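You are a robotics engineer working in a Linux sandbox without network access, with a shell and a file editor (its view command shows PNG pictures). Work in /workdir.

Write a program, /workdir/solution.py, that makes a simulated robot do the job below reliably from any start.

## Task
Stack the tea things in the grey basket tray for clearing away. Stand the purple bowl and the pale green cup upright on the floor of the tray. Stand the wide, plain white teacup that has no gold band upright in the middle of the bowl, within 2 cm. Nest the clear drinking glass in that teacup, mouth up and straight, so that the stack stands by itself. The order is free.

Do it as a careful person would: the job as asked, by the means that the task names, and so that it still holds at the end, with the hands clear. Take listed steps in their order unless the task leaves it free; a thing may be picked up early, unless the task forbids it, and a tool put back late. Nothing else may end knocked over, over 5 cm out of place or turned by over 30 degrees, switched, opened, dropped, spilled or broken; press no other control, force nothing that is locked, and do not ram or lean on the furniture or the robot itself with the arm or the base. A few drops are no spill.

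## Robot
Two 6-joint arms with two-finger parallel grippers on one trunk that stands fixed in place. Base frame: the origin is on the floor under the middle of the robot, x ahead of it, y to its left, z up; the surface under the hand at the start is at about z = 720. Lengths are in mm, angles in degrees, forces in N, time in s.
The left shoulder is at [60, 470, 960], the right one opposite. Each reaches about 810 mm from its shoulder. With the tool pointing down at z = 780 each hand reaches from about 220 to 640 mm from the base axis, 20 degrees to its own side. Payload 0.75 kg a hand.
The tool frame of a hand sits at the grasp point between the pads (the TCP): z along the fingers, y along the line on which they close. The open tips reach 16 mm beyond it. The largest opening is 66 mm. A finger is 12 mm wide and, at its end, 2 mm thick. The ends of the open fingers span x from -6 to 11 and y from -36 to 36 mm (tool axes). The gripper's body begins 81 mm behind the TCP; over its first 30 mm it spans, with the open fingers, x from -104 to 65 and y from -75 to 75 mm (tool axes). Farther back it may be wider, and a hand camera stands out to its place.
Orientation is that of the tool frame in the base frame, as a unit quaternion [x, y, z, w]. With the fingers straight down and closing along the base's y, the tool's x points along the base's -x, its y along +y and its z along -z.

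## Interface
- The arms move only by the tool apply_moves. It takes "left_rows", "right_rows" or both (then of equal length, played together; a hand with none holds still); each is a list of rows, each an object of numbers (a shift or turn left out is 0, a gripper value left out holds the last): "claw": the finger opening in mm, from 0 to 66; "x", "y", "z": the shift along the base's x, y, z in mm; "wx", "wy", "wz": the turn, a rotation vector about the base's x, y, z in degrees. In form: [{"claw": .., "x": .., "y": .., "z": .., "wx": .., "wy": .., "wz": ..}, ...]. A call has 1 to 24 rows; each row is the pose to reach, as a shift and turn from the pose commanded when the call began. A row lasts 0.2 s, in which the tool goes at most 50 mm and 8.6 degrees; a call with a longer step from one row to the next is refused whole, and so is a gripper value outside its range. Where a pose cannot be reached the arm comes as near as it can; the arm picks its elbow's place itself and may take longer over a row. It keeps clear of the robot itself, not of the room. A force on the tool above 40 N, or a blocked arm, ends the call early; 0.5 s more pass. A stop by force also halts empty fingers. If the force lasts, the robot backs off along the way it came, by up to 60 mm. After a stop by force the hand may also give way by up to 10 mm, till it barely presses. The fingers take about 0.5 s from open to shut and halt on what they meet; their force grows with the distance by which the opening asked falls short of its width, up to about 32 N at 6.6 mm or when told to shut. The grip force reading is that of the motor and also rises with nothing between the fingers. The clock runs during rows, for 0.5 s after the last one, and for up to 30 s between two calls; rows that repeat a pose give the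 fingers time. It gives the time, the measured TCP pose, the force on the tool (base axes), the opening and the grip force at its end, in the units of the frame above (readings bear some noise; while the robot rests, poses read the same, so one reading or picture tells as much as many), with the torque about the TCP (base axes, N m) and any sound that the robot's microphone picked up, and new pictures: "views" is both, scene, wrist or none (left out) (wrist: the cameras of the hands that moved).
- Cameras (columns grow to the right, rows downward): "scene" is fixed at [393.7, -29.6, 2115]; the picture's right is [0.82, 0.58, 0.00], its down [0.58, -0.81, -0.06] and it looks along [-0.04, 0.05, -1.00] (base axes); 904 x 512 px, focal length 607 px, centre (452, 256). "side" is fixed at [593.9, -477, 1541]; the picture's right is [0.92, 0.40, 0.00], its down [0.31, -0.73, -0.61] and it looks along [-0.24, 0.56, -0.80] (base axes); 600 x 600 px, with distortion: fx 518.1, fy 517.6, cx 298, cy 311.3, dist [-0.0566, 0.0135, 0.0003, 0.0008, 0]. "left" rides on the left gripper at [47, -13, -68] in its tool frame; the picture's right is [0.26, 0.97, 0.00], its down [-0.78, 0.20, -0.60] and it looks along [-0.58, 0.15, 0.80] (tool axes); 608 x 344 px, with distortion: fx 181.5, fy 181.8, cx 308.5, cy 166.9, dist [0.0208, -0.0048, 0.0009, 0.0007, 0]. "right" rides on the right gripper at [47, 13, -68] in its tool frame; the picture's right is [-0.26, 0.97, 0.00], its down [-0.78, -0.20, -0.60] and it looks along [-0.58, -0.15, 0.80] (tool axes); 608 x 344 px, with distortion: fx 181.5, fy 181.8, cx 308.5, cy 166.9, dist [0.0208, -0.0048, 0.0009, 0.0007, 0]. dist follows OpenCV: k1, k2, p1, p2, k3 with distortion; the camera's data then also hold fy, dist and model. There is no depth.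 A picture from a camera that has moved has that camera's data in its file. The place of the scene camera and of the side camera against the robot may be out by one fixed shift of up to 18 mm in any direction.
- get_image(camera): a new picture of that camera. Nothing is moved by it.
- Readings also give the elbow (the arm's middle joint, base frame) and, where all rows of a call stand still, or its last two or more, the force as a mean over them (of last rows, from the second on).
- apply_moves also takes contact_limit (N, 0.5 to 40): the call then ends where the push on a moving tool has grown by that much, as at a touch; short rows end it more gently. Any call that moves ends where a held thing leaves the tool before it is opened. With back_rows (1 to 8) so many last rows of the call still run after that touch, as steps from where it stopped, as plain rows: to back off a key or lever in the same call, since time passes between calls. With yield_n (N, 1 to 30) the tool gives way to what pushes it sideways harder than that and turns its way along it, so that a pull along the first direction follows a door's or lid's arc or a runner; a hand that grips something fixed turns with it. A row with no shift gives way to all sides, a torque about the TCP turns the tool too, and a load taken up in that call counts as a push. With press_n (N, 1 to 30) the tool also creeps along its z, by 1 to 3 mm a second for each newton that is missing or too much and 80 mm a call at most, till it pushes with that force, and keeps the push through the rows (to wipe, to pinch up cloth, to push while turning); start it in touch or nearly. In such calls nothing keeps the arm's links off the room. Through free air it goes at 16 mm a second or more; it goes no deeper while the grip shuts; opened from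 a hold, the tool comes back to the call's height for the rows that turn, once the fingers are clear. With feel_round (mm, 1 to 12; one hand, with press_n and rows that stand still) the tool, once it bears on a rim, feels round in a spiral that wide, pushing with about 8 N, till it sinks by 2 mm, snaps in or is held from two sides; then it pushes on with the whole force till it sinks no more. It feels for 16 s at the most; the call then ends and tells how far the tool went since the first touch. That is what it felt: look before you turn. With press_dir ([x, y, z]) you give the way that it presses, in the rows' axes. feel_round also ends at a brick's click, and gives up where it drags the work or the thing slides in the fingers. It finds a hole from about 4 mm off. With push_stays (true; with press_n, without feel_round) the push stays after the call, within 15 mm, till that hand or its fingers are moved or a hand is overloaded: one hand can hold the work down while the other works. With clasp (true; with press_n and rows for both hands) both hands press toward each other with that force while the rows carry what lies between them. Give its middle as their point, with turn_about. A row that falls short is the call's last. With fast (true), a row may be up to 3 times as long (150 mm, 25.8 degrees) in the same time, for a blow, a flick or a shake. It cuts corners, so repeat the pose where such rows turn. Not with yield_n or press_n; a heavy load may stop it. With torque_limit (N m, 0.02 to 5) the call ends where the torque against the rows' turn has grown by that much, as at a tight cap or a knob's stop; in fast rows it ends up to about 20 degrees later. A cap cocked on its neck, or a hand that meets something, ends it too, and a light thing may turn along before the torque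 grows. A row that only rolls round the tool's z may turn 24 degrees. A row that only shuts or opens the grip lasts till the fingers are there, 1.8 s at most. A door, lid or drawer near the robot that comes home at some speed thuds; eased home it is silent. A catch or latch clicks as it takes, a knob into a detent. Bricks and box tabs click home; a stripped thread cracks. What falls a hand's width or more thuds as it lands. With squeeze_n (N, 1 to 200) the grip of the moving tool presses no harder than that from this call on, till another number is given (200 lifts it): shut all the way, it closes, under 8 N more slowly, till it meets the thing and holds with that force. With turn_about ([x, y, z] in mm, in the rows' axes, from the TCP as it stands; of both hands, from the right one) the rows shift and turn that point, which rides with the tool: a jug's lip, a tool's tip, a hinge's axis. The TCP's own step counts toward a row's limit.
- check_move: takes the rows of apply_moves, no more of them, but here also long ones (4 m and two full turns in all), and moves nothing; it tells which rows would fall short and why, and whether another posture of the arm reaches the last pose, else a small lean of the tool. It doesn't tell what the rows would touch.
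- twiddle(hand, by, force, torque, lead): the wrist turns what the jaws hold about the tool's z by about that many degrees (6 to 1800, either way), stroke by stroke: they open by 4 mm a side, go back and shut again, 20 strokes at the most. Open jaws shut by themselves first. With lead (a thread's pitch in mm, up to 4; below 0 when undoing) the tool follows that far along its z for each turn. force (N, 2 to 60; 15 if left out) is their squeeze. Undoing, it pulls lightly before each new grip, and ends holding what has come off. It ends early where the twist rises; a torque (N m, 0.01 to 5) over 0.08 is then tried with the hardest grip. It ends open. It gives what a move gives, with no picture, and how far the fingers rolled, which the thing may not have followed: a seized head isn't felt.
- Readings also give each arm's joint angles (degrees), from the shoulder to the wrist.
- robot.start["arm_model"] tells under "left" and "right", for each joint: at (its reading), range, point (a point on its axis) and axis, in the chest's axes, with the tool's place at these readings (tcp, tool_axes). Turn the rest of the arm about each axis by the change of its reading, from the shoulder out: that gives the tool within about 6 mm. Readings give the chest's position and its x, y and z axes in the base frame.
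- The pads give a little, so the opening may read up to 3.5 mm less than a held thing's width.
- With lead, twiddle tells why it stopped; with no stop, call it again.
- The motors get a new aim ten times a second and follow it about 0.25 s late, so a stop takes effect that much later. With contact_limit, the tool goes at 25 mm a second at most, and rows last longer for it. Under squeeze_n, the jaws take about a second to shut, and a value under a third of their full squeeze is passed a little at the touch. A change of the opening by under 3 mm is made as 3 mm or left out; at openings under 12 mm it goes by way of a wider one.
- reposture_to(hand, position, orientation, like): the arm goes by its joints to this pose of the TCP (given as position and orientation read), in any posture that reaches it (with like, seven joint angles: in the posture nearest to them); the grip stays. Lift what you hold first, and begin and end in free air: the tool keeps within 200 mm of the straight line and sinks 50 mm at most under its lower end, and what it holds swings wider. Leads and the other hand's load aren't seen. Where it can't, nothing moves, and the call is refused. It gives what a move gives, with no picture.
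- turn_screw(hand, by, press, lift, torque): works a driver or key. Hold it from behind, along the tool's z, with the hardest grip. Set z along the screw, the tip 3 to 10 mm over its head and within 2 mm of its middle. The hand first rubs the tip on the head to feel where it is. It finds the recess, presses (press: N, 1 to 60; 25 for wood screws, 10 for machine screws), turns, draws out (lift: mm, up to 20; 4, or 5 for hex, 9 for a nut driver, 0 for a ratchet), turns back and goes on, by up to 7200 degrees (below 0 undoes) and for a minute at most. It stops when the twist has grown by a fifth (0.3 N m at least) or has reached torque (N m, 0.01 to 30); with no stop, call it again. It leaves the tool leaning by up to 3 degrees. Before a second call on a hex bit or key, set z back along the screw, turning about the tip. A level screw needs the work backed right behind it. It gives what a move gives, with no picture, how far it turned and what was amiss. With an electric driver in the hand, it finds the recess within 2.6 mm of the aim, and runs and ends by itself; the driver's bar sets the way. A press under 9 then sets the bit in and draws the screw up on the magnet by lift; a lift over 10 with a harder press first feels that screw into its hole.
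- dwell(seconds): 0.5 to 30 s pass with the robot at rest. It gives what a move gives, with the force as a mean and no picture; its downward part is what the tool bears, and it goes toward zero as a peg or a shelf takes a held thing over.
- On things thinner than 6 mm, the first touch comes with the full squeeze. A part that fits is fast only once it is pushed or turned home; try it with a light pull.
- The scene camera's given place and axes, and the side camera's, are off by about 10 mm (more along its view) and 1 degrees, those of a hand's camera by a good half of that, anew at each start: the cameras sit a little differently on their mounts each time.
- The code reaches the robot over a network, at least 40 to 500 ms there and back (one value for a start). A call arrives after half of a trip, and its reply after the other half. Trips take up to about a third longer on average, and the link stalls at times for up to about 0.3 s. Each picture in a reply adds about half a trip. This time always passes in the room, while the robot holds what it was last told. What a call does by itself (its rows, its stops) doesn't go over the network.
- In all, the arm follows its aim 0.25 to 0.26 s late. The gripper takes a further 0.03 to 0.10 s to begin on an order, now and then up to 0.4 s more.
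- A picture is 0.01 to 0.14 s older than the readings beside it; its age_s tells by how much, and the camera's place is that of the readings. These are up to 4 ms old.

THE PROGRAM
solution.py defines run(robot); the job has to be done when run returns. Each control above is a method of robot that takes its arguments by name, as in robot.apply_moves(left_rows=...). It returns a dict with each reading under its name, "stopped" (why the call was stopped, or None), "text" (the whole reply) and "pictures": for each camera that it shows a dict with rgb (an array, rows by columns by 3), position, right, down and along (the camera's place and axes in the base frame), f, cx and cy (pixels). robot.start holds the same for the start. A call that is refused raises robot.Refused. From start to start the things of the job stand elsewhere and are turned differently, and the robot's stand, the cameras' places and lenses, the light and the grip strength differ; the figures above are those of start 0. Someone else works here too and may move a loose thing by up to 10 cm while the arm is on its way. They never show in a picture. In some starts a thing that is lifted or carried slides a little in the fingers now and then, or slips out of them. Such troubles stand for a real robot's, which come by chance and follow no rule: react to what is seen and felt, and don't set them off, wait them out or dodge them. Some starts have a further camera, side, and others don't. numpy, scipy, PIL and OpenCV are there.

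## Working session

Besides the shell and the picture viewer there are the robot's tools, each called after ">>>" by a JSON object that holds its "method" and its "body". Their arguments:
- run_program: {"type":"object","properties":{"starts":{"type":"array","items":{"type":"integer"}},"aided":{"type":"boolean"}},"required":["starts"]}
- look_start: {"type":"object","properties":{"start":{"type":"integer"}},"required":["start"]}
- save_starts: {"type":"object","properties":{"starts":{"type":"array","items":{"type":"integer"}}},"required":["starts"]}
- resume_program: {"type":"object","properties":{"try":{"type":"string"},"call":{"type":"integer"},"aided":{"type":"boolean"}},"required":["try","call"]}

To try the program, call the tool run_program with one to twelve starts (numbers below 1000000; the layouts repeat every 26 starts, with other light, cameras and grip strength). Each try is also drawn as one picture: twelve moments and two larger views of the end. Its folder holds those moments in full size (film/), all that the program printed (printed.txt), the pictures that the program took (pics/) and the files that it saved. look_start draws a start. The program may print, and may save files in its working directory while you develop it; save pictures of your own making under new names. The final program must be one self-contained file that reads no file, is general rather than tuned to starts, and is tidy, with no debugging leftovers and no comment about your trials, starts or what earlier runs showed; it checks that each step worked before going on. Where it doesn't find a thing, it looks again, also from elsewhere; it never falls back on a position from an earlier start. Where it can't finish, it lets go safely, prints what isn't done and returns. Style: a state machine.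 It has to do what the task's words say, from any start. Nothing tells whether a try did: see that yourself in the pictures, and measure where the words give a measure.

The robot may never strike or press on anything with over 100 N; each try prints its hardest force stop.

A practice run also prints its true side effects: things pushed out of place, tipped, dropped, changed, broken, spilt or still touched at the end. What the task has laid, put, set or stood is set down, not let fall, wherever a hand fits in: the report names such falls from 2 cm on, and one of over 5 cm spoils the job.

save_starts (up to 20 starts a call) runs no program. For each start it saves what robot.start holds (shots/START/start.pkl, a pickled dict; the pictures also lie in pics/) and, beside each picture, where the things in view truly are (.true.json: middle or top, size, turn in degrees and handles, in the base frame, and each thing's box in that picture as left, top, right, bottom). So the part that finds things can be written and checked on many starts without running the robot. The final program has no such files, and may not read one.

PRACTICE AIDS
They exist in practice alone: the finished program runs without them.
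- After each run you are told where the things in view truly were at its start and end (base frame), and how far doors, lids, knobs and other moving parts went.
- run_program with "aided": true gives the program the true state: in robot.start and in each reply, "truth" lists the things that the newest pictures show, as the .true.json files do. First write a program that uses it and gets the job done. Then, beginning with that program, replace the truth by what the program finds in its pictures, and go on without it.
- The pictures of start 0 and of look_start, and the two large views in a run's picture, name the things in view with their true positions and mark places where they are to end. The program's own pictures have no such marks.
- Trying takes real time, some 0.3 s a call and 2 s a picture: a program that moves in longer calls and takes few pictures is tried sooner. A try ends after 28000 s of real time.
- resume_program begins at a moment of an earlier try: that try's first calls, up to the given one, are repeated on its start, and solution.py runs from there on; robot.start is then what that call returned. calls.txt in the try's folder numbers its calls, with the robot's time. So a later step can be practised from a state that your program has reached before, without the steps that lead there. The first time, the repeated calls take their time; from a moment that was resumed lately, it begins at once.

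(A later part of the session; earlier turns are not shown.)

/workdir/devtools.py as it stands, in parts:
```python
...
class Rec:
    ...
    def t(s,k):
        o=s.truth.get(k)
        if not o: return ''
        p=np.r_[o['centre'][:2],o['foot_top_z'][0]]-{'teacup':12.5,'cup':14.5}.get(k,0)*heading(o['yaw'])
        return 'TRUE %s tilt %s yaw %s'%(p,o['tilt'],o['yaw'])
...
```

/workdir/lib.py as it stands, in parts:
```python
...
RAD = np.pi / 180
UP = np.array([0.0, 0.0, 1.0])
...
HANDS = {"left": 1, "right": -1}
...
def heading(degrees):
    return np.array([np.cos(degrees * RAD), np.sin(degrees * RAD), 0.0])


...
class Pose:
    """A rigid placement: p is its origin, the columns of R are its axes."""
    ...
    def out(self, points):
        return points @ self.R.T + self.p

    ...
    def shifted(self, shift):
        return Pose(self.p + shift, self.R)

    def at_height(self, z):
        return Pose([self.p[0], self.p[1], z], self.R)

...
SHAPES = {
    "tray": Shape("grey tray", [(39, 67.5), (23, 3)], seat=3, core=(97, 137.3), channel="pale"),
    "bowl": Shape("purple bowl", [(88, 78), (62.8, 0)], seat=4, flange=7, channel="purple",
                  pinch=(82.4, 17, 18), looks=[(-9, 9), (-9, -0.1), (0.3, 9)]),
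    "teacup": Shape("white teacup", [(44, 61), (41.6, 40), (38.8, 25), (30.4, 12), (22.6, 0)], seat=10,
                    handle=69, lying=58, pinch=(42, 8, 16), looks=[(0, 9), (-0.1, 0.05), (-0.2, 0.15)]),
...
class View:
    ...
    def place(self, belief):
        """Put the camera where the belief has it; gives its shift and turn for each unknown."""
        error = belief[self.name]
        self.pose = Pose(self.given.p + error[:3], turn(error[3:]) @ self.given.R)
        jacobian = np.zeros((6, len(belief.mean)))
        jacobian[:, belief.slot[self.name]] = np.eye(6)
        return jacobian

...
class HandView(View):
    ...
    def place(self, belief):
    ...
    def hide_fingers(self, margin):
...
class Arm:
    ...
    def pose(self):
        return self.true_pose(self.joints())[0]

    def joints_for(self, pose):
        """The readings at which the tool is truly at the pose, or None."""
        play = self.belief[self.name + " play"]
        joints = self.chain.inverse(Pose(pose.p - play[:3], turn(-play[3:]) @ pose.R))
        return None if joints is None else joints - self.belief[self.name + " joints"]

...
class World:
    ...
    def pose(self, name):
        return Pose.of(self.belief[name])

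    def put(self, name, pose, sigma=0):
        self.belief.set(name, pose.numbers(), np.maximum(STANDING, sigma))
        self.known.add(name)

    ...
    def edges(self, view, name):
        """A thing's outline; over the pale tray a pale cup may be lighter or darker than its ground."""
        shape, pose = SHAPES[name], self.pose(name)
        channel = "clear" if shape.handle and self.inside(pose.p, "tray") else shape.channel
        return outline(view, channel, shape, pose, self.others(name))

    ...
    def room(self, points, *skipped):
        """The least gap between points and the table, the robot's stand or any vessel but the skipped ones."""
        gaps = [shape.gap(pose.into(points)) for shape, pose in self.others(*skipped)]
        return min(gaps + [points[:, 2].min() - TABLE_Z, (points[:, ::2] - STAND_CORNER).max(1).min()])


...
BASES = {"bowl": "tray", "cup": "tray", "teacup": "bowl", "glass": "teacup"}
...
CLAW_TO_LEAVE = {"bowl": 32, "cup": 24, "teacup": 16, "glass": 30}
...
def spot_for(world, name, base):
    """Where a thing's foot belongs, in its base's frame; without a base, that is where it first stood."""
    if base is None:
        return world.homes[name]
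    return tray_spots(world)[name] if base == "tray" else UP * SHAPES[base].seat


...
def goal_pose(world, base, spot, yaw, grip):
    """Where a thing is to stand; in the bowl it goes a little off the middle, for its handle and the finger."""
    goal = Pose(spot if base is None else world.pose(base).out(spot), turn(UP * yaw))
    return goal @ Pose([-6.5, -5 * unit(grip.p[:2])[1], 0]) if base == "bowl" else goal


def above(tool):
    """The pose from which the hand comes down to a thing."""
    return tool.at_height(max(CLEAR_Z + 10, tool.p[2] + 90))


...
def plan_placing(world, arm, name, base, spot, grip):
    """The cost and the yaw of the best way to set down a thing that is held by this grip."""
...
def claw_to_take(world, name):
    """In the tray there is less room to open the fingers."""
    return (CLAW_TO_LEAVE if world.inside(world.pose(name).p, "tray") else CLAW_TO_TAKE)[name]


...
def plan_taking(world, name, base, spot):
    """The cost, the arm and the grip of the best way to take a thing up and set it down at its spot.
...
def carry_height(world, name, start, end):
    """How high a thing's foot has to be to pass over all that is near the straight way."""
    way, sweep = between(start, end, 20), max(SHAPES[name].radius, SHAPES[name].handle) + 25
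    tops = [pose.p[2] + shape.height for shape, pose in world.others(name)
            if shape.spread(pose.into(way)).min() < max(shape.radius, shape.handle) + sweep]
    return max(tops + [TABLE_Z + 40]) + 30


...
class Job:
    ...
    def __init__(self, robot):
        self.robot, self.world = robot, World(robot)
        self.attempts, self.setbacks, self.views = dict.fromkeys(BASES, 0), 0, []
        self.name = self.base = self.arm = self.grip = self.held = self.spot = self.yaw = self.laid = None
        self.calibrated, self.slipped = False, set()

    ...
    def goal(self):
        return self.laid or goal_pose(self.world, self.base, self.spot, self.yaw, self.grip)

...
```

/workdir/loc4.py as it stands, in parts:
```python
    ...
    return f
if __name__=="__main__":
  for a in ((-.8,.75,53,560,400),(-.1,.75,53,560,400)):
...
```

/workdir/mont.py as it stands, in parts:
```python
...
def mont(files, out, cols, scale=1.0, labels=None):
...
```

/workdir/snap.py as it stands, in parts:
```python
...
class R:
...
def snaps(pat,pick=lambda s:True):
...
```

>>> {"method": "run_program", "body": {"starts": [212,222], "aided": true}}

```text
start 212: the program ran to its end; ended at 329 s after 157 calls; force stops 0; side effects: none; picture: runs/049_start212/film.png
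truly, at the start (base frame, mm): purple plastic bowl middle [314.0, 345.0, 760.0], turned -143.0 degrees; grey basket tray top [413.0, -83.0, 723.0], turned 82.0 degrees; gold-banded cup middle [435.0, -304.0, 755.0], turned -90.0 degrees; teacup middle [520.0, 178.0, 751.0], turned -90.0 degrees; purple tub top [314.0, 345.0, 724.0], turned -143.0 degrees; drinking glass middle [320.0, -290.0, 774.0], turned -90.0 degrees; teacup top [520.0, 190.0, 727.0], turned -90.0 degrees; grey basket tray middle [413.0, -83.0, 754.0], turned 82.0 degrees; paper napkin middle [627.0, 353.0, 725.0], its own corners [[582.0, 407.0, 724.0], [599.0, 290.0, 725.0], [672.0, 300.0, 725.0], [656.0, 417.0, 725.0]], 100% lying open; paper napkin middle [630.0, 357.0, 724.0], its own corners [[587.0, 411.0, 724.0], [599.0, 294.0, 724.0], [673.0, 302.0, 724.0], [661.0, 419.0, 724.0]], 100% lying open; paper napkin middle [636.0, 349.0, 724.0], its own corners [[600.0, 408.0, 724.0], [599.0, 290.0, 724.0], [673.0, 290.0, 724.0], [673.0, 408.0, 724.0]], 100% lying open; small paper scrap middle [654.0, -73.0, 721.0], its own corners [[649.0, -62.0, 721.0], [649.0, -84.0, 721.0], [659.0, -84.0, 721.0], [659.0, -62.0, 720.0]], 100% lying open
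truly, at the end (base frame, mm): purple plastic bowl middle [353.0, -55.0, 763.0], turned -39.0 degrees; grey basket tray top [413.0, -83.0, 723.0], turned 82.0 degrees; gold-banded cup middle [488.0, -155.0, 758.0], turned -34.0 degrees; teacup middle [349.0, -68.0, 758.0], turned -133.0 degrees; purple tub top [353.0, -55.0, 727.0], turned -39.0 degrees; drinking glass middle [358.0, -59.0, 793.0], turned -29.0 degrees; teacup top [357.0, -59.0, 734.0], turned -133.0 degrees; pink tea box lid middle [520.0, -455.0, 765.0], turned 25.0 degrees; left zip lip middle [231.0, -645.0, 723.0], turned -86.0 degrees; pink tea box middle [520.0, -455.0, 743.0], turned 25.0 degrees; clear zip bag middle [298.0, -700.0, 727.0]; middle zip lip middle [235.0, -705.0, 723.0], turned -86.0 degrees; pink sugar box lid middle [565.0, -550.0, 765.0], turned 28.0 degrees; bag clip catch middle [505.0, -622.0, 725.0], turned to -0.0 degrees (shut 0.0, open 35.0); pink sugar box middle [565.0, -550.0, 743.0], turned 28.0 degrees; bag clip arm middle [482.0, -664.0, 725.0], turned to 0.0 degrees (shut 0.0, open 70.0)
truly, parts that move: bag clip catch turns from 0 (shut) to 35 (open) degrees: -0 at the start, -0 to -0 on the way, -0 at the end; bag clip arm turns from 0 (shut) to 70 (open) degrees: 0 at the start, 0 to 0 on the way, 0 at the end

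start 222: the program ran to its end; ended at 347 s after 167 calls; force stops 0; side effects: none; picture: runs/049_start222/film.png
truly, at the start (base frame, mm): purple plastic bowl middle [306.0, 253.0, 760.0], turned 148.0 degrees; grey basket tray top [421.0, -46.0, 723.0], turned -85.0 degrees; gold-banded cup middle [435.0, -304.0, 755.0], turned -90.0 degrees; teacup middle [520.0, 178.0, 751.0], turned -90.0 degrees; purple tub top [306.0, 253.0, 724.0], turned 148.0 degrees; drinking glass middle [320.0, -290.0, 774.0], turned -90.0 degrees; teacup top [520.0, 190.0, 727.0], turned -90.0 degrees; grey basket tray middle [421.0, -46.0, 754.0], turned -85.0 degrees
truly, at the end (base frame, mm): purple plastic bowl middle [359.0, -31.0, 763.0], turned 176.0 degrees; grey basket tray top [421.0, -46.0, 723.0], turned -85.0 degrees; gold-banded cup middle [505.0, -92.0, 758.0], turned 33.0 degrees; teacup middle [360.0, -39.0, 758.0], turned -137.0 degrees; purple tub top [359.0, -31.0, 727.0], turned 176.0 degrees; drinking glass middle [369.0, -31.0, 793.0], turned 16.0 degrees; teacup top [368.0, -31.0, 734.0], turned -137.0 degrees; pink tea box lid middle [520.0, -455.0, 765.0], turned 25.0 degrees; left zip lip middle [231.0, -645.0, 723.0], turned -86.0 degrees; pink tea box middle [520.0, -455.0, 743.0], turned 25.0 degrees; clear zip bag middle [298.0, -700.0, 727.0]; pink sugar box lid middle [565.0, -550.0, 765.0], turned 28.0 degrees; middle zip lip middle [235.0, -705.0, 723.0], turned -86.0 degrees; pink sugar box middle [565.0, -550.0, 743.0], turned 28.0 degrees; yellow bag clip middle [483.0, -669.0, 725.0], turned 62.0 degrees
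truly, parts that move: bag clip arm turns from 0 (shut) to 70 (open) degrees: 0 at the start, 0 to 0 on the way, 0 at the end; bag clip catch turns from 0 (shut) to 35 (open) degrees: -0 at the start, -0 to -0 on the way, -0 at the end
approach: the purple bowl is not where it was
```

```bash
cd /workdir && head -c 1500 runs/048_start212/calls.txt; echo; sed -n 140,215p runs/048_start212/calls.txt | cut -c1-200; cat runs/048_start212/pics/140_left.json; ls *.py
```

```text
1 4.1 s apply_moves
2 9.2 s apply_moves
3 9.6 s get_image
4 16.6 s apply_moves
5 17.0 s get_image
6 20.6 s apply_moves
7 21.0 s get_image
8 26.3 s apply_moves
9 31.4 s apply_moves
10 31.8 s get_image
11 36.3 s apply_moves
12 36.7 s get_image
13 40.6 s apply_moves
14 44.3 s apply_moves
15 48.8 s apply_moves
16 49.1 s get_image
17 52.6 s apply_moves
18 52.9 s get_image
19 58.4 s apply_moves
20 63.5 s apply_moves
21 63.9 s get_image
22 68.4 s apply_moves
23 68.7 s get_image
24 74.2 s apply_moves
25 74.6 s get_image
26 75.2 s get_image
27 75.8 s get_image
28 76.4 s get_image
29 86.0 s apply_moves
30 86.4 s get_image
31 88.8 s apply_moves
32 89.2 s get_image
33 91.1 s apply_moves
34 91.5 s get_image
35 94.6 s apply_moves
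36 94.9 s get_image
37 96.9 s apply_moves
38 98.5 s apply_moves
39 100.2 s apply_moves
40 101.9 s apply_moves
41 104.3 s apply_moves
42 104.7 s get_image
43 107.9 s apply_moves
44 108.3 s get_image
45 113.0 s apply_moves
46 117.5 s apply_moves
47 117.9 s get_image
48 120.1 s apply_moves
49 120.5 s get_image
50 123.5 s apply_moves
51 123.9 s get_image
52 126.4 s apply_moves
53 126.7 s get_image
54 129.8 s apply_moves
55 131.5 s apply_moves
56 134.6 s apply_moves
57 134.9 s get_image
58 137.5 s apply_moves
59 141.2 s apply_moves
60 144.9 s apply_moves
61 145.3 s get_image
62 146.0 s get_image
63 151.0 s apply_moves
64 151.4 s get_image
65 154.0 s apply_moves
66 154.3 s get_image
67 156.5 s apply_moves
68 156.8 s get_image
69 160.0 s apply_moves
70 160.4 s get_image

140 307.3 s get_image
141 310.0 s apply_moves
142 310.3 s get_image
143 312.6 s apply_moves
144 313.0 s get_image
145 316.4 s apply_moves
146 316.8 s get_image
147 318.9 s apply_moves
148 321.5 s apply_moves
149 321.8 s get_image
150 325.5 s apply_moves
151 325.8 s get_image
152 331.2 s apply_moves
153 335.9 s apply_moves
154 336.2 s get_image
155 337.1 s get_image
156 341.9 s apply_moves
157 346.6 s apply_moves
158 347.0 s get_image
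159 348.0 s get_image
160 348.6 s get_image
161 355.7 s apply_moves
162 359.8 s apply_moves
163 360.2 s get_image
164 361.2 s get_image
165 365.7 s apply_moves
166 369.9 s apply_moves
167 370.3 s get_image
168 371.2 s get_image
169 371.8 s get_image
170 378.9 s apply_moves
171 383.1 s apply_moves
172 383.4 s get_image
173 384.3 s get_image
174 389.2 s apply_moves
175 393.8 s apply_moves
176 394.2 s get_image
177 395.0 s get_image
178 395.6 s get_image
179 400.6 s apply_moves
180 402.2 s apply_moves
181 403.9 s apply_moves
182 405.6 s apply_moves
183 406.0 s get_image
184 409.2 s apply_moves
185 409.6 s get_image
186 412.1 s apply_moves
187 412.4 s get_image
188 415.6 s apply_moves
189 417.3 s apply_moves
190 420.4 s apply_moves
191 420.8 s get_image
192 423.3 s apply_moves
193 426.6 s apply_moves
194 426.9 s get_image
195 427.6 s get_image
196 434.4 s apply_moves
197 439.2 s apply_moves
198 441.7 s apply_moves
199 442.0 s get_image
200 445.5 s apply_moves
201 447.2 s apply_moves
202 452.4 s apply_moves
203 457.5 s apply_moves
204 457.9 s get_image
205 462.0 s apply_moves
206 465.6 s apply_moves
207 465.9 s get_image
208 470.4 s apply_moves
209 474.5 s apply_moves
210 474.9 s get_image
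211 475.4 s get_image
212 485.4 s apply_moves
213 485.8 s get_image
214 488.3 s apply_moves
215 488.6 s get_image
{"position": [341.6, 9.1, 955.7], "right": [0.8441, -0.4883, 0.2211], "down": [-0.5331, -0.721, 0.4427], "along": [-0.0568, -0.4915, -0.869], "f": 181.5, "cx": 308.5, "cy": 166.9, "fy": 181.8, "dist": [0.0208, -0.0048, 0.0009, 0.0007, 0], "model": "radial", "age_s": 0.017}ba.py
c0.py
c1.py
c10.py
c11.py
c12.py
c2.py
c3.py
c4.py
c5.py
c6.py
c7.py
c8.py
c9.py
cap.py
devtools.py
e1.py
e2.py
e3.py
e4.py
e5.py
e6.py
e7.py
ed.py
exp_head.py
extra.py
f1.py
f2.py
f3.py
fault.py
fitdev.py
g1.py
g2.py
g3.py
geo.py
gr.py
h1.py
h2.py
h3.py
h4.py
hs.py
k1.py
k2.py
k3.py
k4.py
k5.py
k6.py
k7.py
kin.py
lg.py
lg2.py
lib.py
loc.py
loc2.py
loc3.py
loc4.py
loc5.py
mk.py
mkkeys.py
mont.py
noside.py
ov.py
posture.py
q1.py
q2.py
rep.py
replay.py
shot.py
sl.py
snap.py
solution.py
st.py
stage.py
stage_t.py
stageplan.py
t1.py
t10.py
t11.py
t12.py
t2.py
t3.py
t4.py
t5.py
t6.py
t7.py
t8.py
t9.py
topple.py
topplec.py
tv.py
x1.py
```

```bash
cd /workdir && cat mont.py; ls runs/048_start212/pics/*.png | sed 's/.*\///;s/.png//' | tail -n +50 | tr '\n' ' '; echo; ls runs/048_start222/pics/*.png | sed 's/.*\///;s/.png//' | tail -n +50 | tr '\n' ' '
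```

```text
import sys, cv2, numpy as np
def mont(files, out, cols, scale=1.0, labels=None):
    ims=[cv2.imread(f) if isinstance(f,str) else f for f in files]
    ims=[cv2.resize(i,None,fx=scale,fy=scale,interpolation=cv2.INTER_AREA if scale<1 else cv2.INTER_CUBIC) if scale!=1 else i.copy() for i in ims]
    h=max(i.shape[0] for i in ims); w=max(i.shape[1] for i in ims)
    rows=(len(ims)+cols-1)//cols
    M=np.zeros((rows*h,cols*w,3),np.uint8)
    for k,i in enumerate(ims):
        if labels: cv2.putText(i,str(labels[k]),(4,16),0,0.5,(0,255,255),1)
        M[k//cols*h:k//cols*h+i.shape[0],k%cols*w:k%cols*w+i.shape[1]]=i
    cv2.imwrite(out,M)
140_left 143_left 145_left 147_left 152_left 156_scene 157_side 159_right 162_right 166_right 168_scene 169_side 171_right 173_right 175_right 178_right 181_right 183_right 187_right 188_right 191_right 192_scene 193_side 196_right 197_right 201_right 202_scene 203_side 206_right 207_right 211_right 212_scene 213_side 218_right 220_right 222_right 227_right 230_scene 231_side 235_left 241_left 244_left 247_scene 248_side 250_right 252_right 254_right 256_right 259_right 262_right 265_right 266_right 269_right 270_scene 271_side 274_right 276_right 278_right 283_right 287_scene 288_side 293_left 295_left 297_left 303_left 306_left 309_scene 310_side 314_left 316_left 318_left 323_left 326_left 329_scene 330_side 331_scene 332_side 333_scene 334_side 335_scene 336_side 337_scene 338_side 339_scene 340_side 341_scene 342_side 
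132_left 135_left 137_left 139_left 144_left 148_scene 149_side 151_right 154_right 158_right 160_scene 161_side 163_right 165_right 167_right 170_right 173_right 175_right 179_right 180_right 183_right 184_scene 185_side 188_right 189_right 193_right 194_scene 195_side 198_right 200_right 202_right 207_right 210_scene 211_side 215_left 217_left 223_left 226_left 230_scene 231_side 232_scene 233_side 237_left 239_left 245_left 248_left 252_scene 253_side 255_right 257_right 259_right 261_right 264_right 267_right 270_right 271_right 274_right 275_scene 276_side 278_right 281_right 282_right 285_right 286_scene 287_side 290_right 292_right 294_right 298_right 301_scene 302_side 303_scene 304_side 308_left 313_left 317_left 320_scene 321_side 322_scene 323_side 324_scene 325_side 326_scene 327_side 328_scene 329_side 
```

```bash
cd /workdir && python3 - <<'E'
from mont import mont
import cv2,numpy as np
def g(f): 
    im=cv2.imread(f); return ((im/255.)**.7*255).astype(np.uint8)
a=['178_right','181_right','183_right','187_right']; b=['170_right','173_right','175_right','179_right']
mont([g('runs/048_start212/pics/%s.png'%n) for n in a[1:]]+[g('runs/048_start222/pics/%s.png'%n) for n in b[1:]],'v/a.png',3,1,a[1:]+b[1:])
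E
for f in 048_start212/pics/187_right 048_start212/pics/183_right 048_start222/pics/179_right 048_start222/pics/175_right; do cat runs/$f.json | cut -c1-170; echo; done
```

```text
{"position": [326.9, -94.4, 1010.2], "right": [-0.8485, -0.5018, -0.1674], "down": [-0.5219, 0.846, 0.1088], "along": [0.0871, 0.1798, -0.9799], "f": 181.5, "cx": 308.5, 

{"position": [284.3, -310.8, 1001.8], "right": [0.2688, 0.9446, -0.1887], "down": [0.9631, -0.2663, 0.039], "along": [-0.0133, -0.1922, -0.9813], "f": 181.5, "cx": 308.5,

{"position": [412.0, -7.6, 1021.3], "right": [0.9369, 0.3119, -0.158], "down": [0.3107, -0.95, -0.0325], "along": [-0.1601, -0.0187, -0.9869], "f": 181.5, "cx": 308.5, "c

{"position": [234.4, -259.8, 998.9], "right": [-0.0438, 0.9914, -0.1233], "down": [0.9985, 0.0475, 0.0277], "along": [0.0332, -0.1219, -0.992], "f": 181.5, "cx": 308.5, "
```

View /workdir/v/a.png

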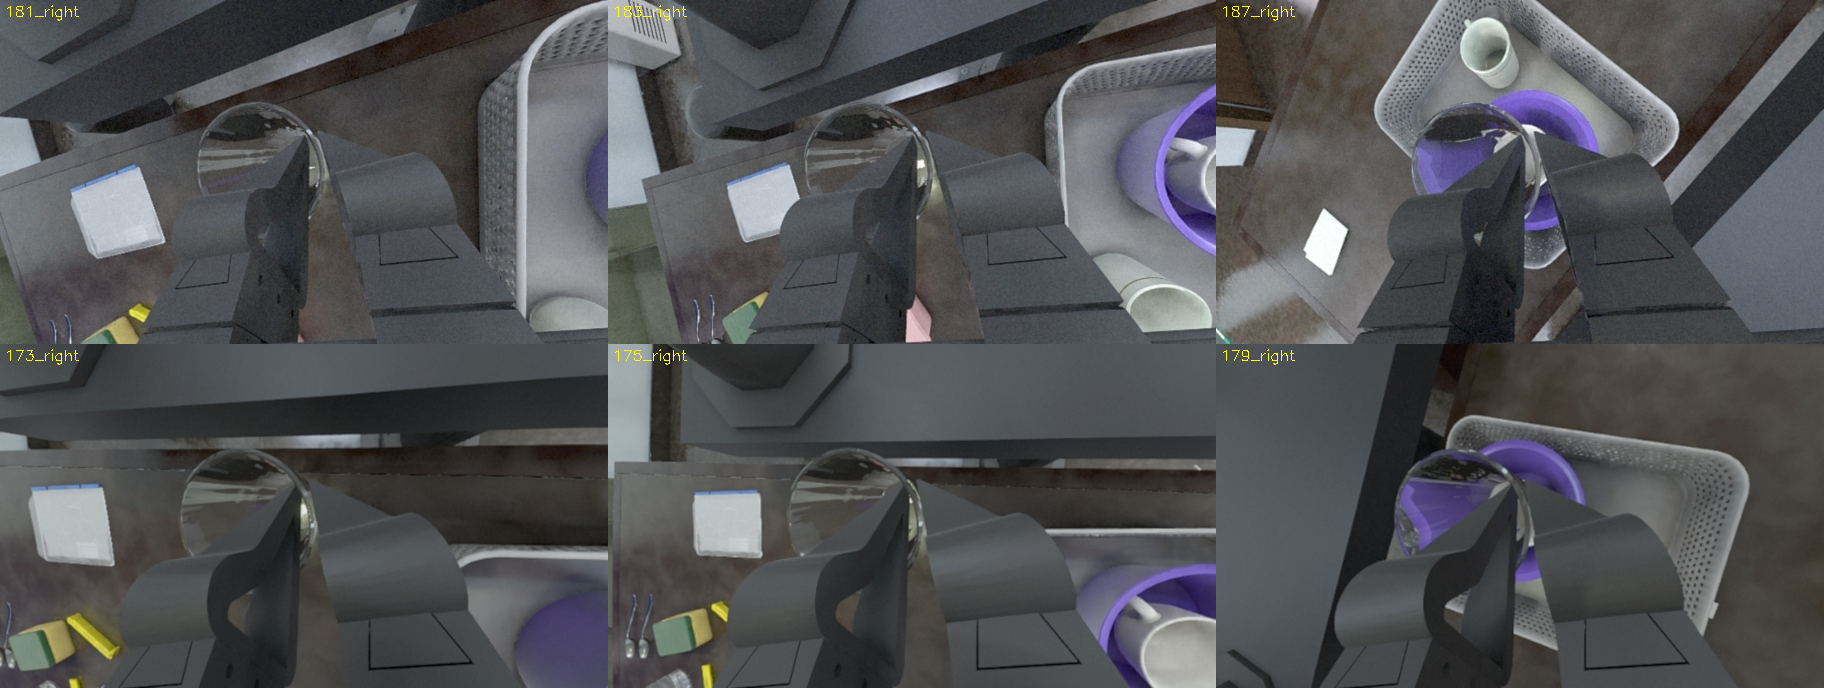

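```bash
cd /workdir && cat stage.py; echo -----; cat fault.py; echo -----; cat stageplan.py; echo ----; cat ed.py mk.py noside.py
```

```text
# ---- practice only: stage a fallen thing by letting go of it
import glob as _glob
_plan={}
_KEYS={(308.0, 174.0, 1094.0): 55, (345.0, 236.0, 1011.0): 60, (362.0, 209.0, 1049.0): 3, (310.0, 172.0, 1074.0): 36, (372.0, 192.0, 1014.0): 58, (423.0, 302.0, 1052.0): 53, (323.0, 145.0, 1008.0): 59, (342.0, 242.0, 1028.0): 6, (388.0, 292.0, 1048.0): 62, (350.0, 230.0, 1079.0): 35, (304.0, 183.0, 1097.0): 2, (347.0, 233.0, 1059.0): 52, (383.0, 168.0, 968.0): 56, (376.0, 288.0, 1015.0): 61, (368.0, 292.0, 994.0): 34, (343.0, 240.0, 1054.0): 31, (378.0, 180.0, 992.0): 33, (354.0, 223.0, 1061.0): 29, (310.0, 172.0, 1050.0): 38, (323.0, 145.0, 1016.0): 7, (313.0, 165.0, 1040.0): 32, (353.0, 225.0, 1010.0): 4, (310.0, 171.0, 1056.0): 27, (340.0, 244.0, 1073.0): 1, (360.0, 214.0, 1042.0): 8, (373.0, 246.0, 1002.0): 5, (305.0, 181.0, 1096.0): 28, (396.0, 251.0, 1009.0): 26, (445.0, 286.0, 1004.0): 57, (358.0, 216.0, 995.0): 54, (334.0, 252.0, 1064.0): 37, (390.0, 238.0, 988.0): 30}
_plan={26:('teacup','lift',90,42,0),27:('teacup','lift',70,42,0),29:('teacup','lift',110,30,0),30:('cup','lift',50,42,0)}

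def _start_of(robot):
    key=tuple(np.round(robot.start['left_position'],0))
    return _KEYS.get(key)
_done=[False]
def _drop(job,when):
    case=_plan.get(_start_of(job.robot))
    if not case or _done[0] or case[0]!=job.name or case[1]!=when: return
    _done[0]=True; name,_,height,tilt,way=case[:5]
    h=job.hanging().upright()
    if when=='lift': h=h.at_height(TABLE_Z+height); job.bring(h,14)
    if len(case)>5: h=h.shifted(np.array(case[5],float)); job.bring(h,14)
    tool=h@job.held.inverse(); spoke=unit((h.p-tool.p)*[1,1,0]); axis=turn(UP*way)@np.cross(UP,spoke)
    if tilt:
        o=[Pose(tool.p,turn(sg*axis*tilt)@tool.R) for sg in ((1,-1) if abs(way)==90 else (1,))]
        job.arm.go(min(o,key=job.arm.strain),14)
    job.world.put(name,job.hanging())
    job.arm.grip(50); job.arm.back_off(25); job.arm.grip(0); tr('STAGED',case,REC[0].t(name))
    raise Trouble('staged drop')
_lift,_carry=Job.lift,Job.carry
def lift(s):
    r=_lift(s); _drop(s,'lift'); return r
def carry(s):
    r=_carry(s); _drop(s,'carry'); return r
Job.lift,Job.carry=lift,carry
-----

# ---- practice only: make one check of my own fail once
_KEYS={(308.0, 174.0, 1094.0): 55, (345.0, 236.0, 1011.0): 60, (362.0, 209.0, 1049.0): 3, (310.0, 172.0, 1074.0): 36, (372.0, 192.0, 1014.0): 58, (423.0, 302.0, 1052.0): 53, (323.0, 145.0, 1008.0): 59, (342.0, 242.0, 1028.0): 6, (388.0, 292.0, 1048.0): 62, (350.0, 230.0, 1079.0): 35, (304.0, 183.0, 1097.0): 2, (347.0, 233.0, 1059.0): 52, (383.0, 168.0, 968.0): 56, (376.0, 288.0, 1015.0): 61, (368.0, 292.0, 994.0): 34, (343.0, 240.0, 1054.0): 31, (378.0, 180.0, 992.0): 33, (354.0, 223.0, 1061.0): 29, (310.0, 172.0, 1050.0): 38, (323.0, 145.0, 1016.0): 7, (313.0, 165.0, 1040.0): 32, (353.0, 225.0, 1010.0): 4, (310.0, 171.0, 1056.0): 27, (340.0, 244.0, 1073.0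): 1, (360.0, 214.0, 1042.0): 8, (373.0, 246.0, 1002.0): 5, (305.0, 181.0, 1096.0): 28, (396.0, 251.0, 1009.0): 26, (445.0, 286.0, 1004.0): 57, (358.0, 216.0, 995.0): 54, (334.0, 252.0, 1064.0): 37, (390.0, 238.0, 988.0): 30}
_faults={52:('glass','again'),53:('teacup','again'),54:('cup','again'),55:('bowl','again'),56:('glass','lift'),57:('teacup','lift'),58:('glass','again'),59:('teacup','again')}
_n=[0]
def _case(job): return _faults.get(_KEYS.get(tuple(np.round(job.robot.start['left_position'],0))))
_look=Job.look
def look(s):
    r=_look(s); c=_case(s)
    if c and c[0]==s.name:
        if c[1]=='lift' and STATE[0]=='lift' and _n[0]<1: _n[0]+=1; r.discard(s.name); tr('!! FAULT',c)
        if c[1][:4]=='base' and STATE[0]=='carry' and s.base in r and np.linalg.norm((s.hanging().p-s.goal().p)[:2])<20 and _n[0]<(3 if c[1]=='base3' else 1): _n[0]+=1; r.discard(s.base); tr('!! FAULT',c)
        if c[1]=='check' and STATE[0]=='check' and _n[0]<1: _n[0]+=1; r.discard(s.name); tr('!! FAULT',c)
    return r
Job.look=look
_check=Job.check
def check(s):
    r=_check(s); c=_case(s)
    if c and c==(s.name,'again') and _n[0]<1: _n[0]+=1; s.slipped.add(s.name); tr('!! FAULT',c)
    return r
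Job.check=check
-----
_KEYS={(308.0, 174.0, 1094.0): 55, (345.0, 236.0, 1011.0): 60, (362.0, 209.0, 1049.0): 3, (310.0, 172.0, 1074.0): 36, (372.0, 192.0, 1014.0): 58, (423.0, 302.0, 1052.0): 53, (323.0, 145.0, 1008.0): 59, (342.0, 242.0, 1028.0): 6, (388.0, 292.0, 1048.0): 62, (350.0, 230.0, 1079.0): 35, (304.0, 183.0, 1097.0): 2, (347.0, 233.0, 1059.0): 52, (383.0, 168.0, 968.0): 56, (376.0, 288.0, 1015.0): 61, (368.0, 292.0, 994.0): 34, (343.0, 240.0, 1054.0): 31, (378.0, 180.0, 992.0): 33, (354.0, 223.0, 1061.0): 29, (310.0, 172.0, 1050.0): 38, (323.0, 145.0, 1016.0): 7, (313.0, 165.0, 1040.0): 32, (353.0, 225.0, 1010.0): 4, (310.0, 171.0, 1056.0): 27, (340.0, 244.0, 1073.0): 1, (360.0, 214.0, 1042.0): 8, (373.0, 246.0, 1002.0): 5, (305.0, 181.0, 1096.0): 28, (396.0, 251.0, 1009.0): 26, (445.0, 286.0, 1004.0): 57, (358.0, 216.0, 995.0): 54, (334.0, 252.0, 1064.0): 37, (390.0, 238.0, 988.0): 30}
_plan={26:('teacup','lift',90,42,0),27:('teacup','lift',70,42,0),29:('teacup','lift',110,30,0),30:('cup','lift',50,42,0)}
----
def edit(p,*pairs):
    s=open(p).read()
    for a,b in pairs:
        if isinstance(a,tuple):
            i=s.index(a[0]); j=s.index(a[1],i) if a[1] else len(s); s=s[:i]+b+s[j:]
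        else:
            assert s.count(a)==1,(p,a,s.count(a)); s=s.replace(a,b)
    open(p,'w').write(s)
import sys,glob
src=''.join(open(f).read() for f in sorted(glob.glob('/workdir/src/p*.py')))
extra=''.join(open(f).read() for f in sys.argv[1:])
open('/workdir/lib.py','w').write(src)
open('/workdir/solution.py','w').write(src+extra)

_run=run
def run(robot):
    robot.start['pictures'].pop('side',None)
    _run(robot)
```

```bash
cd /workdir && cat > sw.py <<'E'
"""plans and what the hand camera would see, for things moved by up to 10 cm"""
import sys,copy
from multiprocessing import Pool
from snap import *
def virt(v,w,tool,claw):
    j=v.arm.joints_for(tool)
    if j is None: return None
    u=copy.copy(v); u.hidden=v.hidden.copy(); u.joints=j; u.opening=claw; u.place(w.belief); u.hide_fingers(5); return u
def job(a):
    run,name=a; out=[]; hv={}
    for s,w,v in snaps(run,lambda s:s['state']=='calibrate' and s['camera'] in HANDS): hv[s['camera']]=v
    for s,w,v in snaps(run,lambda s:s['state']=='approach' and s['name']==name): break
    for h in hv: hv[h].arm=w.arms[h]
    home=w.pose(name); base=BASES[name]
    for r,n in ((0,1),(60,6),(100,12)):
        for a in range(n):
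            p=home.shifted(heading(a*360/n)*r)
            if w.room(p.out(SHAPES[name].points)+UP*5,name)<3 or p.p[0]-SHAPES[name].radius<180: continue
            w.put(name,p); spot=spot_for(w,name,base); c,arm,g=plan_taking(w,name,base,spot)
            if c==np.inf: out.append('%s %s %s NONE'%(run,name,p.p[:2])); continue
            cnt=lambda tool,claw,n:(lambda u:-1 if u is None else len(w.edges(u,n).points))(virt(hv[arm.name],w,tool,claw))
            cl=claw_to_take(w,name); t=p@g
            seen=[cnt(x,cl,name) for x in (above(t),t@Pose(-UP*65),t@Pose(-UP*38),t)]
            _,yaw=plan_placing(w,arm,name,base,spot,g); goal=goal_pose(w,base,spot,yaw,g)
            over=goal.at_height(carry_height(w,name,goal.p,(goal.p+p.p)/2)); w.put(name,over)
            b=cnt(over@g,3,base); h=cnt(over@g,3,name)
            w.put(name,goal); ch=cnt(goal@g@Pose(-UP*45),CLAW_TO_LEAVE[name],name)
            out.append('%s %-6s %s %-5s cost %4.1f pitch %3.0f flip %2d | take %s held %d base %d check %d'%(run[:12],name,p.p[:2],arm.name,c,np.arcsin(g.R[2,0])/RAD,np.sign(g.R[:,1]@g.p),seen,h,b,ch))
    return out
if __name__=='__main__':
    with Pool(8) as P:
        for o in P.map(job,[(r,n) for r in sys.argv[2:] for n in sys.argv[1].split(',')]): print('\n'.join(o))
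E
nproc; time OMP_NUM_THREADS=1 python3 sw.py glass,teacup,cup,bowl 049_start212
```

```text
2
049_start212 glass  [322.2 -290.7] right cost  3.9 pitch   0 flip  1 | take [135, 145, 165, 191] held 137 base 37 check 147
049_start212 glass  [382.2 -290.7] right cost  3.7 pitch  -0 flip  1 | take [134, 144, 165, 189] held 136 base 37 check 146
049_start212 glass  [352.2 -238.8] right cost  5.3 pitch  -0 flip -1 | take [135, 154, 179, 227] held 190 base 43 check 160
049_start212 glass  [292.2 -238.8] right cost  4.6 pitch  -0 flip  1 | take [126, 132, 148, 169] held 136 base 37 check 146
049_start212 glass  [262.2 -290.7] right cost  6.7 pitch  20 flip  1 | take [95, 124, 138, 174] held 111 base 18 check 128
049_start212 glass  [292.2 -342.7] right cost  6.9 pitch  20 flip  1 | take [97, 124, 139, 174] held 111 base 18 check 128
049_start212 glass  [352.2 -342.7] right cost  3.9 pitch   0 flip  1 | take [135, 145, 164, 190] held 137 base 37 check 146
049_start212 glass  [422.2 -290.7] right cost  4.1 pitch  -0 flip  1 | take [134, 144, 164, 189] held 136 base 38 check 145
049_start212 glass  [408.8 -240.7] right cost  4.2 pitch   0 flip  1 | take [135, 146, 165, 190] held 137 base 39 check 148
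049_start212 glass  [235.6 -240.7] right cost  5.7 pitch  10 flip  1 | take [113, 134, 151, 189] held 128 base 33 check 139
049_start212 glass  [222.2 -290.7] right cost  8.2 pitch  32 flip  1 | take [81, 124, 137, 166] held 97 base 8 check 126
049_start212 glass  [235.6 -340.7] right cost  9.7 pitch  32 flip  1 | take [81, 124, 137, 166] held 97 base 8 check 126
049_start212 glass  [272.2 -377.3] right cost  8.6 pitch  32 flip  1 | take [80, 125, 137, 166] held 97 base 8 check 127
049_start212 glass  [322.2 -390.7] right cost  6.6 pitch  20 flip  1 | take [97, 124, 139, 174] held 112 base 18 check 128
049_start212 glass  [372.2 -377.3] right cost  3.8 pitch   0 flip  1 | take [135, 145, 164, 190] held 137 base 37 check 146
049_start212 glass  [408.8 -340.7] right cost  3.7 pitch  -0 flip  1 | take [134, 144, 165, 189] held 136 base 36 check 146
049_start212 teacup [520.1 188.6] left  cost 10.2 pitch  10 flip -1 | take [49, 72, 82, 106] held 76 base 66 check 78
049_start212 teacup [580.1 188.6] left  cost 10.8 pitch  10 flip -1 | take [49, 72, 82, 106] held 76 base 66 check 78
049_start212 teacup [550.1 240.6] left  cost 10.1 pitch   0 flip -1 | take [63, 72, 83, 104] held 82 base 51 check 77
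049_start212 teacup [490.1 240.6] left  cost  9.6 pitch   0 flip -1 | take [63, 72, 83, 104] held 82 base 51 check 77
049_start212 teacup [460.1 188.6] left  cost  9.4 pitch  10 flip -1 | take [48, 70, 79, 101] held 76 base 61 check 76
049_start212 teacup [490.1 136.6] left  cost  9.9 pitch  10 flip -1 | take [48, 70, 79, 101] held 76 base 61 check 76
049_start212 teacup [550.1 136.6] left  cost 11.4 pitch  10 flip -1 | take [49, 72, 82, 106] held 76 base 66 check 78
049_start212 teacup [620.1 188.6] left  cost 14.9 pitch   0 flip -1 | take [63, 75, 87, 113] held 82 base 52 check 82
049_start212 teacup [606.7 238.6] left  cost 11.1 pitch   0 flip -1 | take [63, 72, 82, 106] held 82 base 51 check 79
049_start212 teacup [570.1 275.2] left  cost 10.1 pitch   0 flip -1 | take [63, 72, 83, 104] held 82 base 51 check 77
049_start212 teacup [520.1 288.6] left  cost  9.6 pitch   0 flip -1 | take [63, 72, 83, 104] held 82 base 51 check 77
049_start212 teacup [470.1 275.2] left  cost  9.3 pitch   0 flip -1 | take [63, 72, 83, 104] held 82 base 51 check 77
049_start212 teacup [433.5 238.6] left  cost  8.9 pitch  10 flip -1 | take [48, 70, 79, 101] held 76 base 61 check 76
049_start212 teacup [420.1 188.6] left  cost  9.1 pitch  -0 flip -1 | take [64, 73, 84, 109] held 77 base 51 check 77
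049_start212 teacup [433.5 138.6] left  cost  9.5 pitch  10 flip -1 | take [48, 70, 79, 101] held 76 base 61 check 76
049_start212 teacup [470.1 102.0] left  cost 10.4 pitch  10 flip -1 | take [49, 72, 82, 106] held 76 base 66 check 78
049_start212 teacup [520.1  88.6] left  cost 12.2 pitch  10 flip -1 | take [48, 74, 84, 108] held 76 base 76 check 78
049_start212 teacup [570.1 102.0] left  cost 14.7 pitch -10 flip -1 | take [76, 70, 80, 99] held 87 base 51 check 77
049_start212 teacup [606.7 138.6] left  cost 15.6 pitch -10 flip -1 | take [75, 71, 81, 107] held 86 base 51 check 80
049_start212 cup    [436.7 -291.8] right cost  5.7 pitch   0 flip  1 | take [52, 62, 70, 86] held 60 base 82 check 66
049_start212 cup    [496.7 -291.8] right cost  5.5 pitch   0 flip  1 | take [50, 58, 65, 83] held 55 base 146 check 62
049_start212 cup    [406.7 -343.7] right cost  5.5 pitch   0 flip  1 | take [52, 62, 70, 86] held 60 base 82 check 66
049_start212 cup    [466.7 -343.7] right cost  5.0 pitch   0 flip  1 | take [51, 56, 64, 77] held 51 base 82 check 60
049_start212 cup    [536.7 -291.8] right cost  5.7 pitch  -0 flip  1 | take [51, 61, 69, 87] held 60 base 82 check 66
049_start212 cup    [386.7 -378.4] right cost  5.8 pitch  10 flip  1 | take [43, 55, 65, 82] held 56 base 148 check 61
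049_start212 cup    [436.7 -391.8] right cost  4.6 pitch   0 flip  1 | take [51, 56, 64, 77] held 52 base 146 check 60
049_start212 cup    [486.7 -378.4] right cost  5.1 pitch   0 flip  1 | take [51, 56, 64, 77] held 52 base 146 check 60
049_start212 cup    [523.3 -341.8] right cost  5.6 pitch   0 flip  1 | take [51, 56, 64, 77] held 51 base 82 check 60
049_start212 bowl   [311.7 340.6] left  cost  6.7 pitch  -0 flip  1 | take [83, 83, 89, 71] held 65 base 47 check 86
049_start212 bowl   [371.7 340.6] left  cost  6.9 pitch   0 flip  1 | take [83, 84, 89, 72] held 66 base 47 check 85
049_start212 bowl   [341.7 392.5] left  cost  6.7 pitch   0 flip  1 | take [84, 83, 89, 72] held 66 base 47 check 86
049_start212 bowl   [281.7 392.5] left  cost  6.7 pitch   0 flip  1 | take [83, 83, 89, 71] held 65 base 47 check 85
049_start212 bowl   [281.7 288.6] left  cost  6.6 pitch  -0 flip  1 | take [83, 83, 89, 71] held 65 base 47 check 86
049_start212 bowl   [341.7 288.6] left  cost  6.9 pitch   0 flip  1 | take [84, 83, 89, 72] held 66 base 47 check 86
049_start212 bowl   [411.7 340.6] left  cost  7.2 pitch   0 flip  1 | take [83, 84, 89, 73] held 67 base 47 check 85
049_start212 bowl   [398.3 390.6] left  cost  7.1 pitch   0 flip  1 | take [83, 84, 89, 72] held 66 base 47 check 85
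049_start212 bowl   [361.7 427.2] left  cost  6.7 pitch   0 flip  1 | take [83, 84, 89, 72] held 66 base 47 check 85
049_start212 bowl   [311.7 440.6] left  cost  6.6 pitch  -0 flip  1 | take [83, 83, 89, 71] held 65 base 47 check 86
049_start212 bowl   [311.7 240.6] left  cost  7.0 pitch   0 flip  1 | take [83, 84, 89, 73] held 66 base 47 check 86
049_start212 bowl   [361.7 254.0] left  cost  7.1 pitch   0 flip  1 | take [83, 84, 89, 72] held 66 base 47 check 85
049_start212 bowl   [398.3 290.6] left  cost  7.2 pitch   0 flip  1 | take [83, 84, 89, 73] held 67 base 47 check 85
real	1m21.780s
user	2m0.034s
sys	0m0.659s
```

```bash
cd /workdir && python3 - <<'E'
from mont import mont
import cv2,numpy as np
def g(f): 
    im=cv2.imread(f); return ((im/255.)**.7*255).astype(np.uint8)
a=['235_left','293_left','297_left','303_left']; b=['215_left','217_left','237_left','239_left','308_left']
mont([g('runs/048_start212/pics/%s.png'%n) for n in a]+[g('runs/048_start222/pics/%s.png'%n) for n in b],'v/a.png',3,0.9,a+b)
E
sed -n 216,301p runs/048_start212/calls.txt | awk '{printf "%s:%s:%s ", $1,$2,substr($4,1,1)}'
```

```text
216:490.9:a 217:491.3:g 218:494.7:a 219:495.0:g 220:497.1:a 221:499.6:a 222:499.9:g 223:503.6:a 224:504.0:g 225:508.3:a 226:512.0:a 227:512.4:g 228:513.2:g 229:518.0:a 230:522.7:a 231:523.0:g 232:523.9:g 233:524.5:g 234:529.4:a 235:531.0:a 236:531.4:g 237:534.4:a 238:534.8:g 239:537.4:a 240:537.9:g 241:541.1:a 242:542.9:a 243:544.6:a 244:547.7:a 245:548.0:g 246:550.5:a 247:553.8:a 248:554.1:g 249:554.8:g 250:560.9:a 251:565.4:a 252:569.9:a 253:572.0:a 254:572.4:g 255:574.4:a 256:574.7:g 257:577.7:a 258:578.0:g 259:581.6:a 260:583.9:a 261:589.4:a 262:594.9:a 263:595.2:g 264:599.3:a 265:602.9:a 266:603.3:g 267:607.7:a 268:611.8:a 269:612.1:g 270:612.8:g 271:621.6:a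 272:625.9:a 273:627.9:a 274:628.3:g 275:631.0:a 276:631.4:g 277:634.6:a 278:635.0:g 279:638.6:a 280:640.7:a 281:645.4:a 282:645.8:g 283:649.7:a 284:653.4:a 285:653.7:g 286:658.1:a 287:662.2:a 288:662.6:g 289:663.2:g 290:668.8:g 291:669.5:g 292:672.8:g 293:673.4:g 294:676.5:g 295:677.0:g 296:680.0:g 297:680.6:g 298:683.6:g 299:684.2:g 300:687.2:g 301:687.8:g 
```

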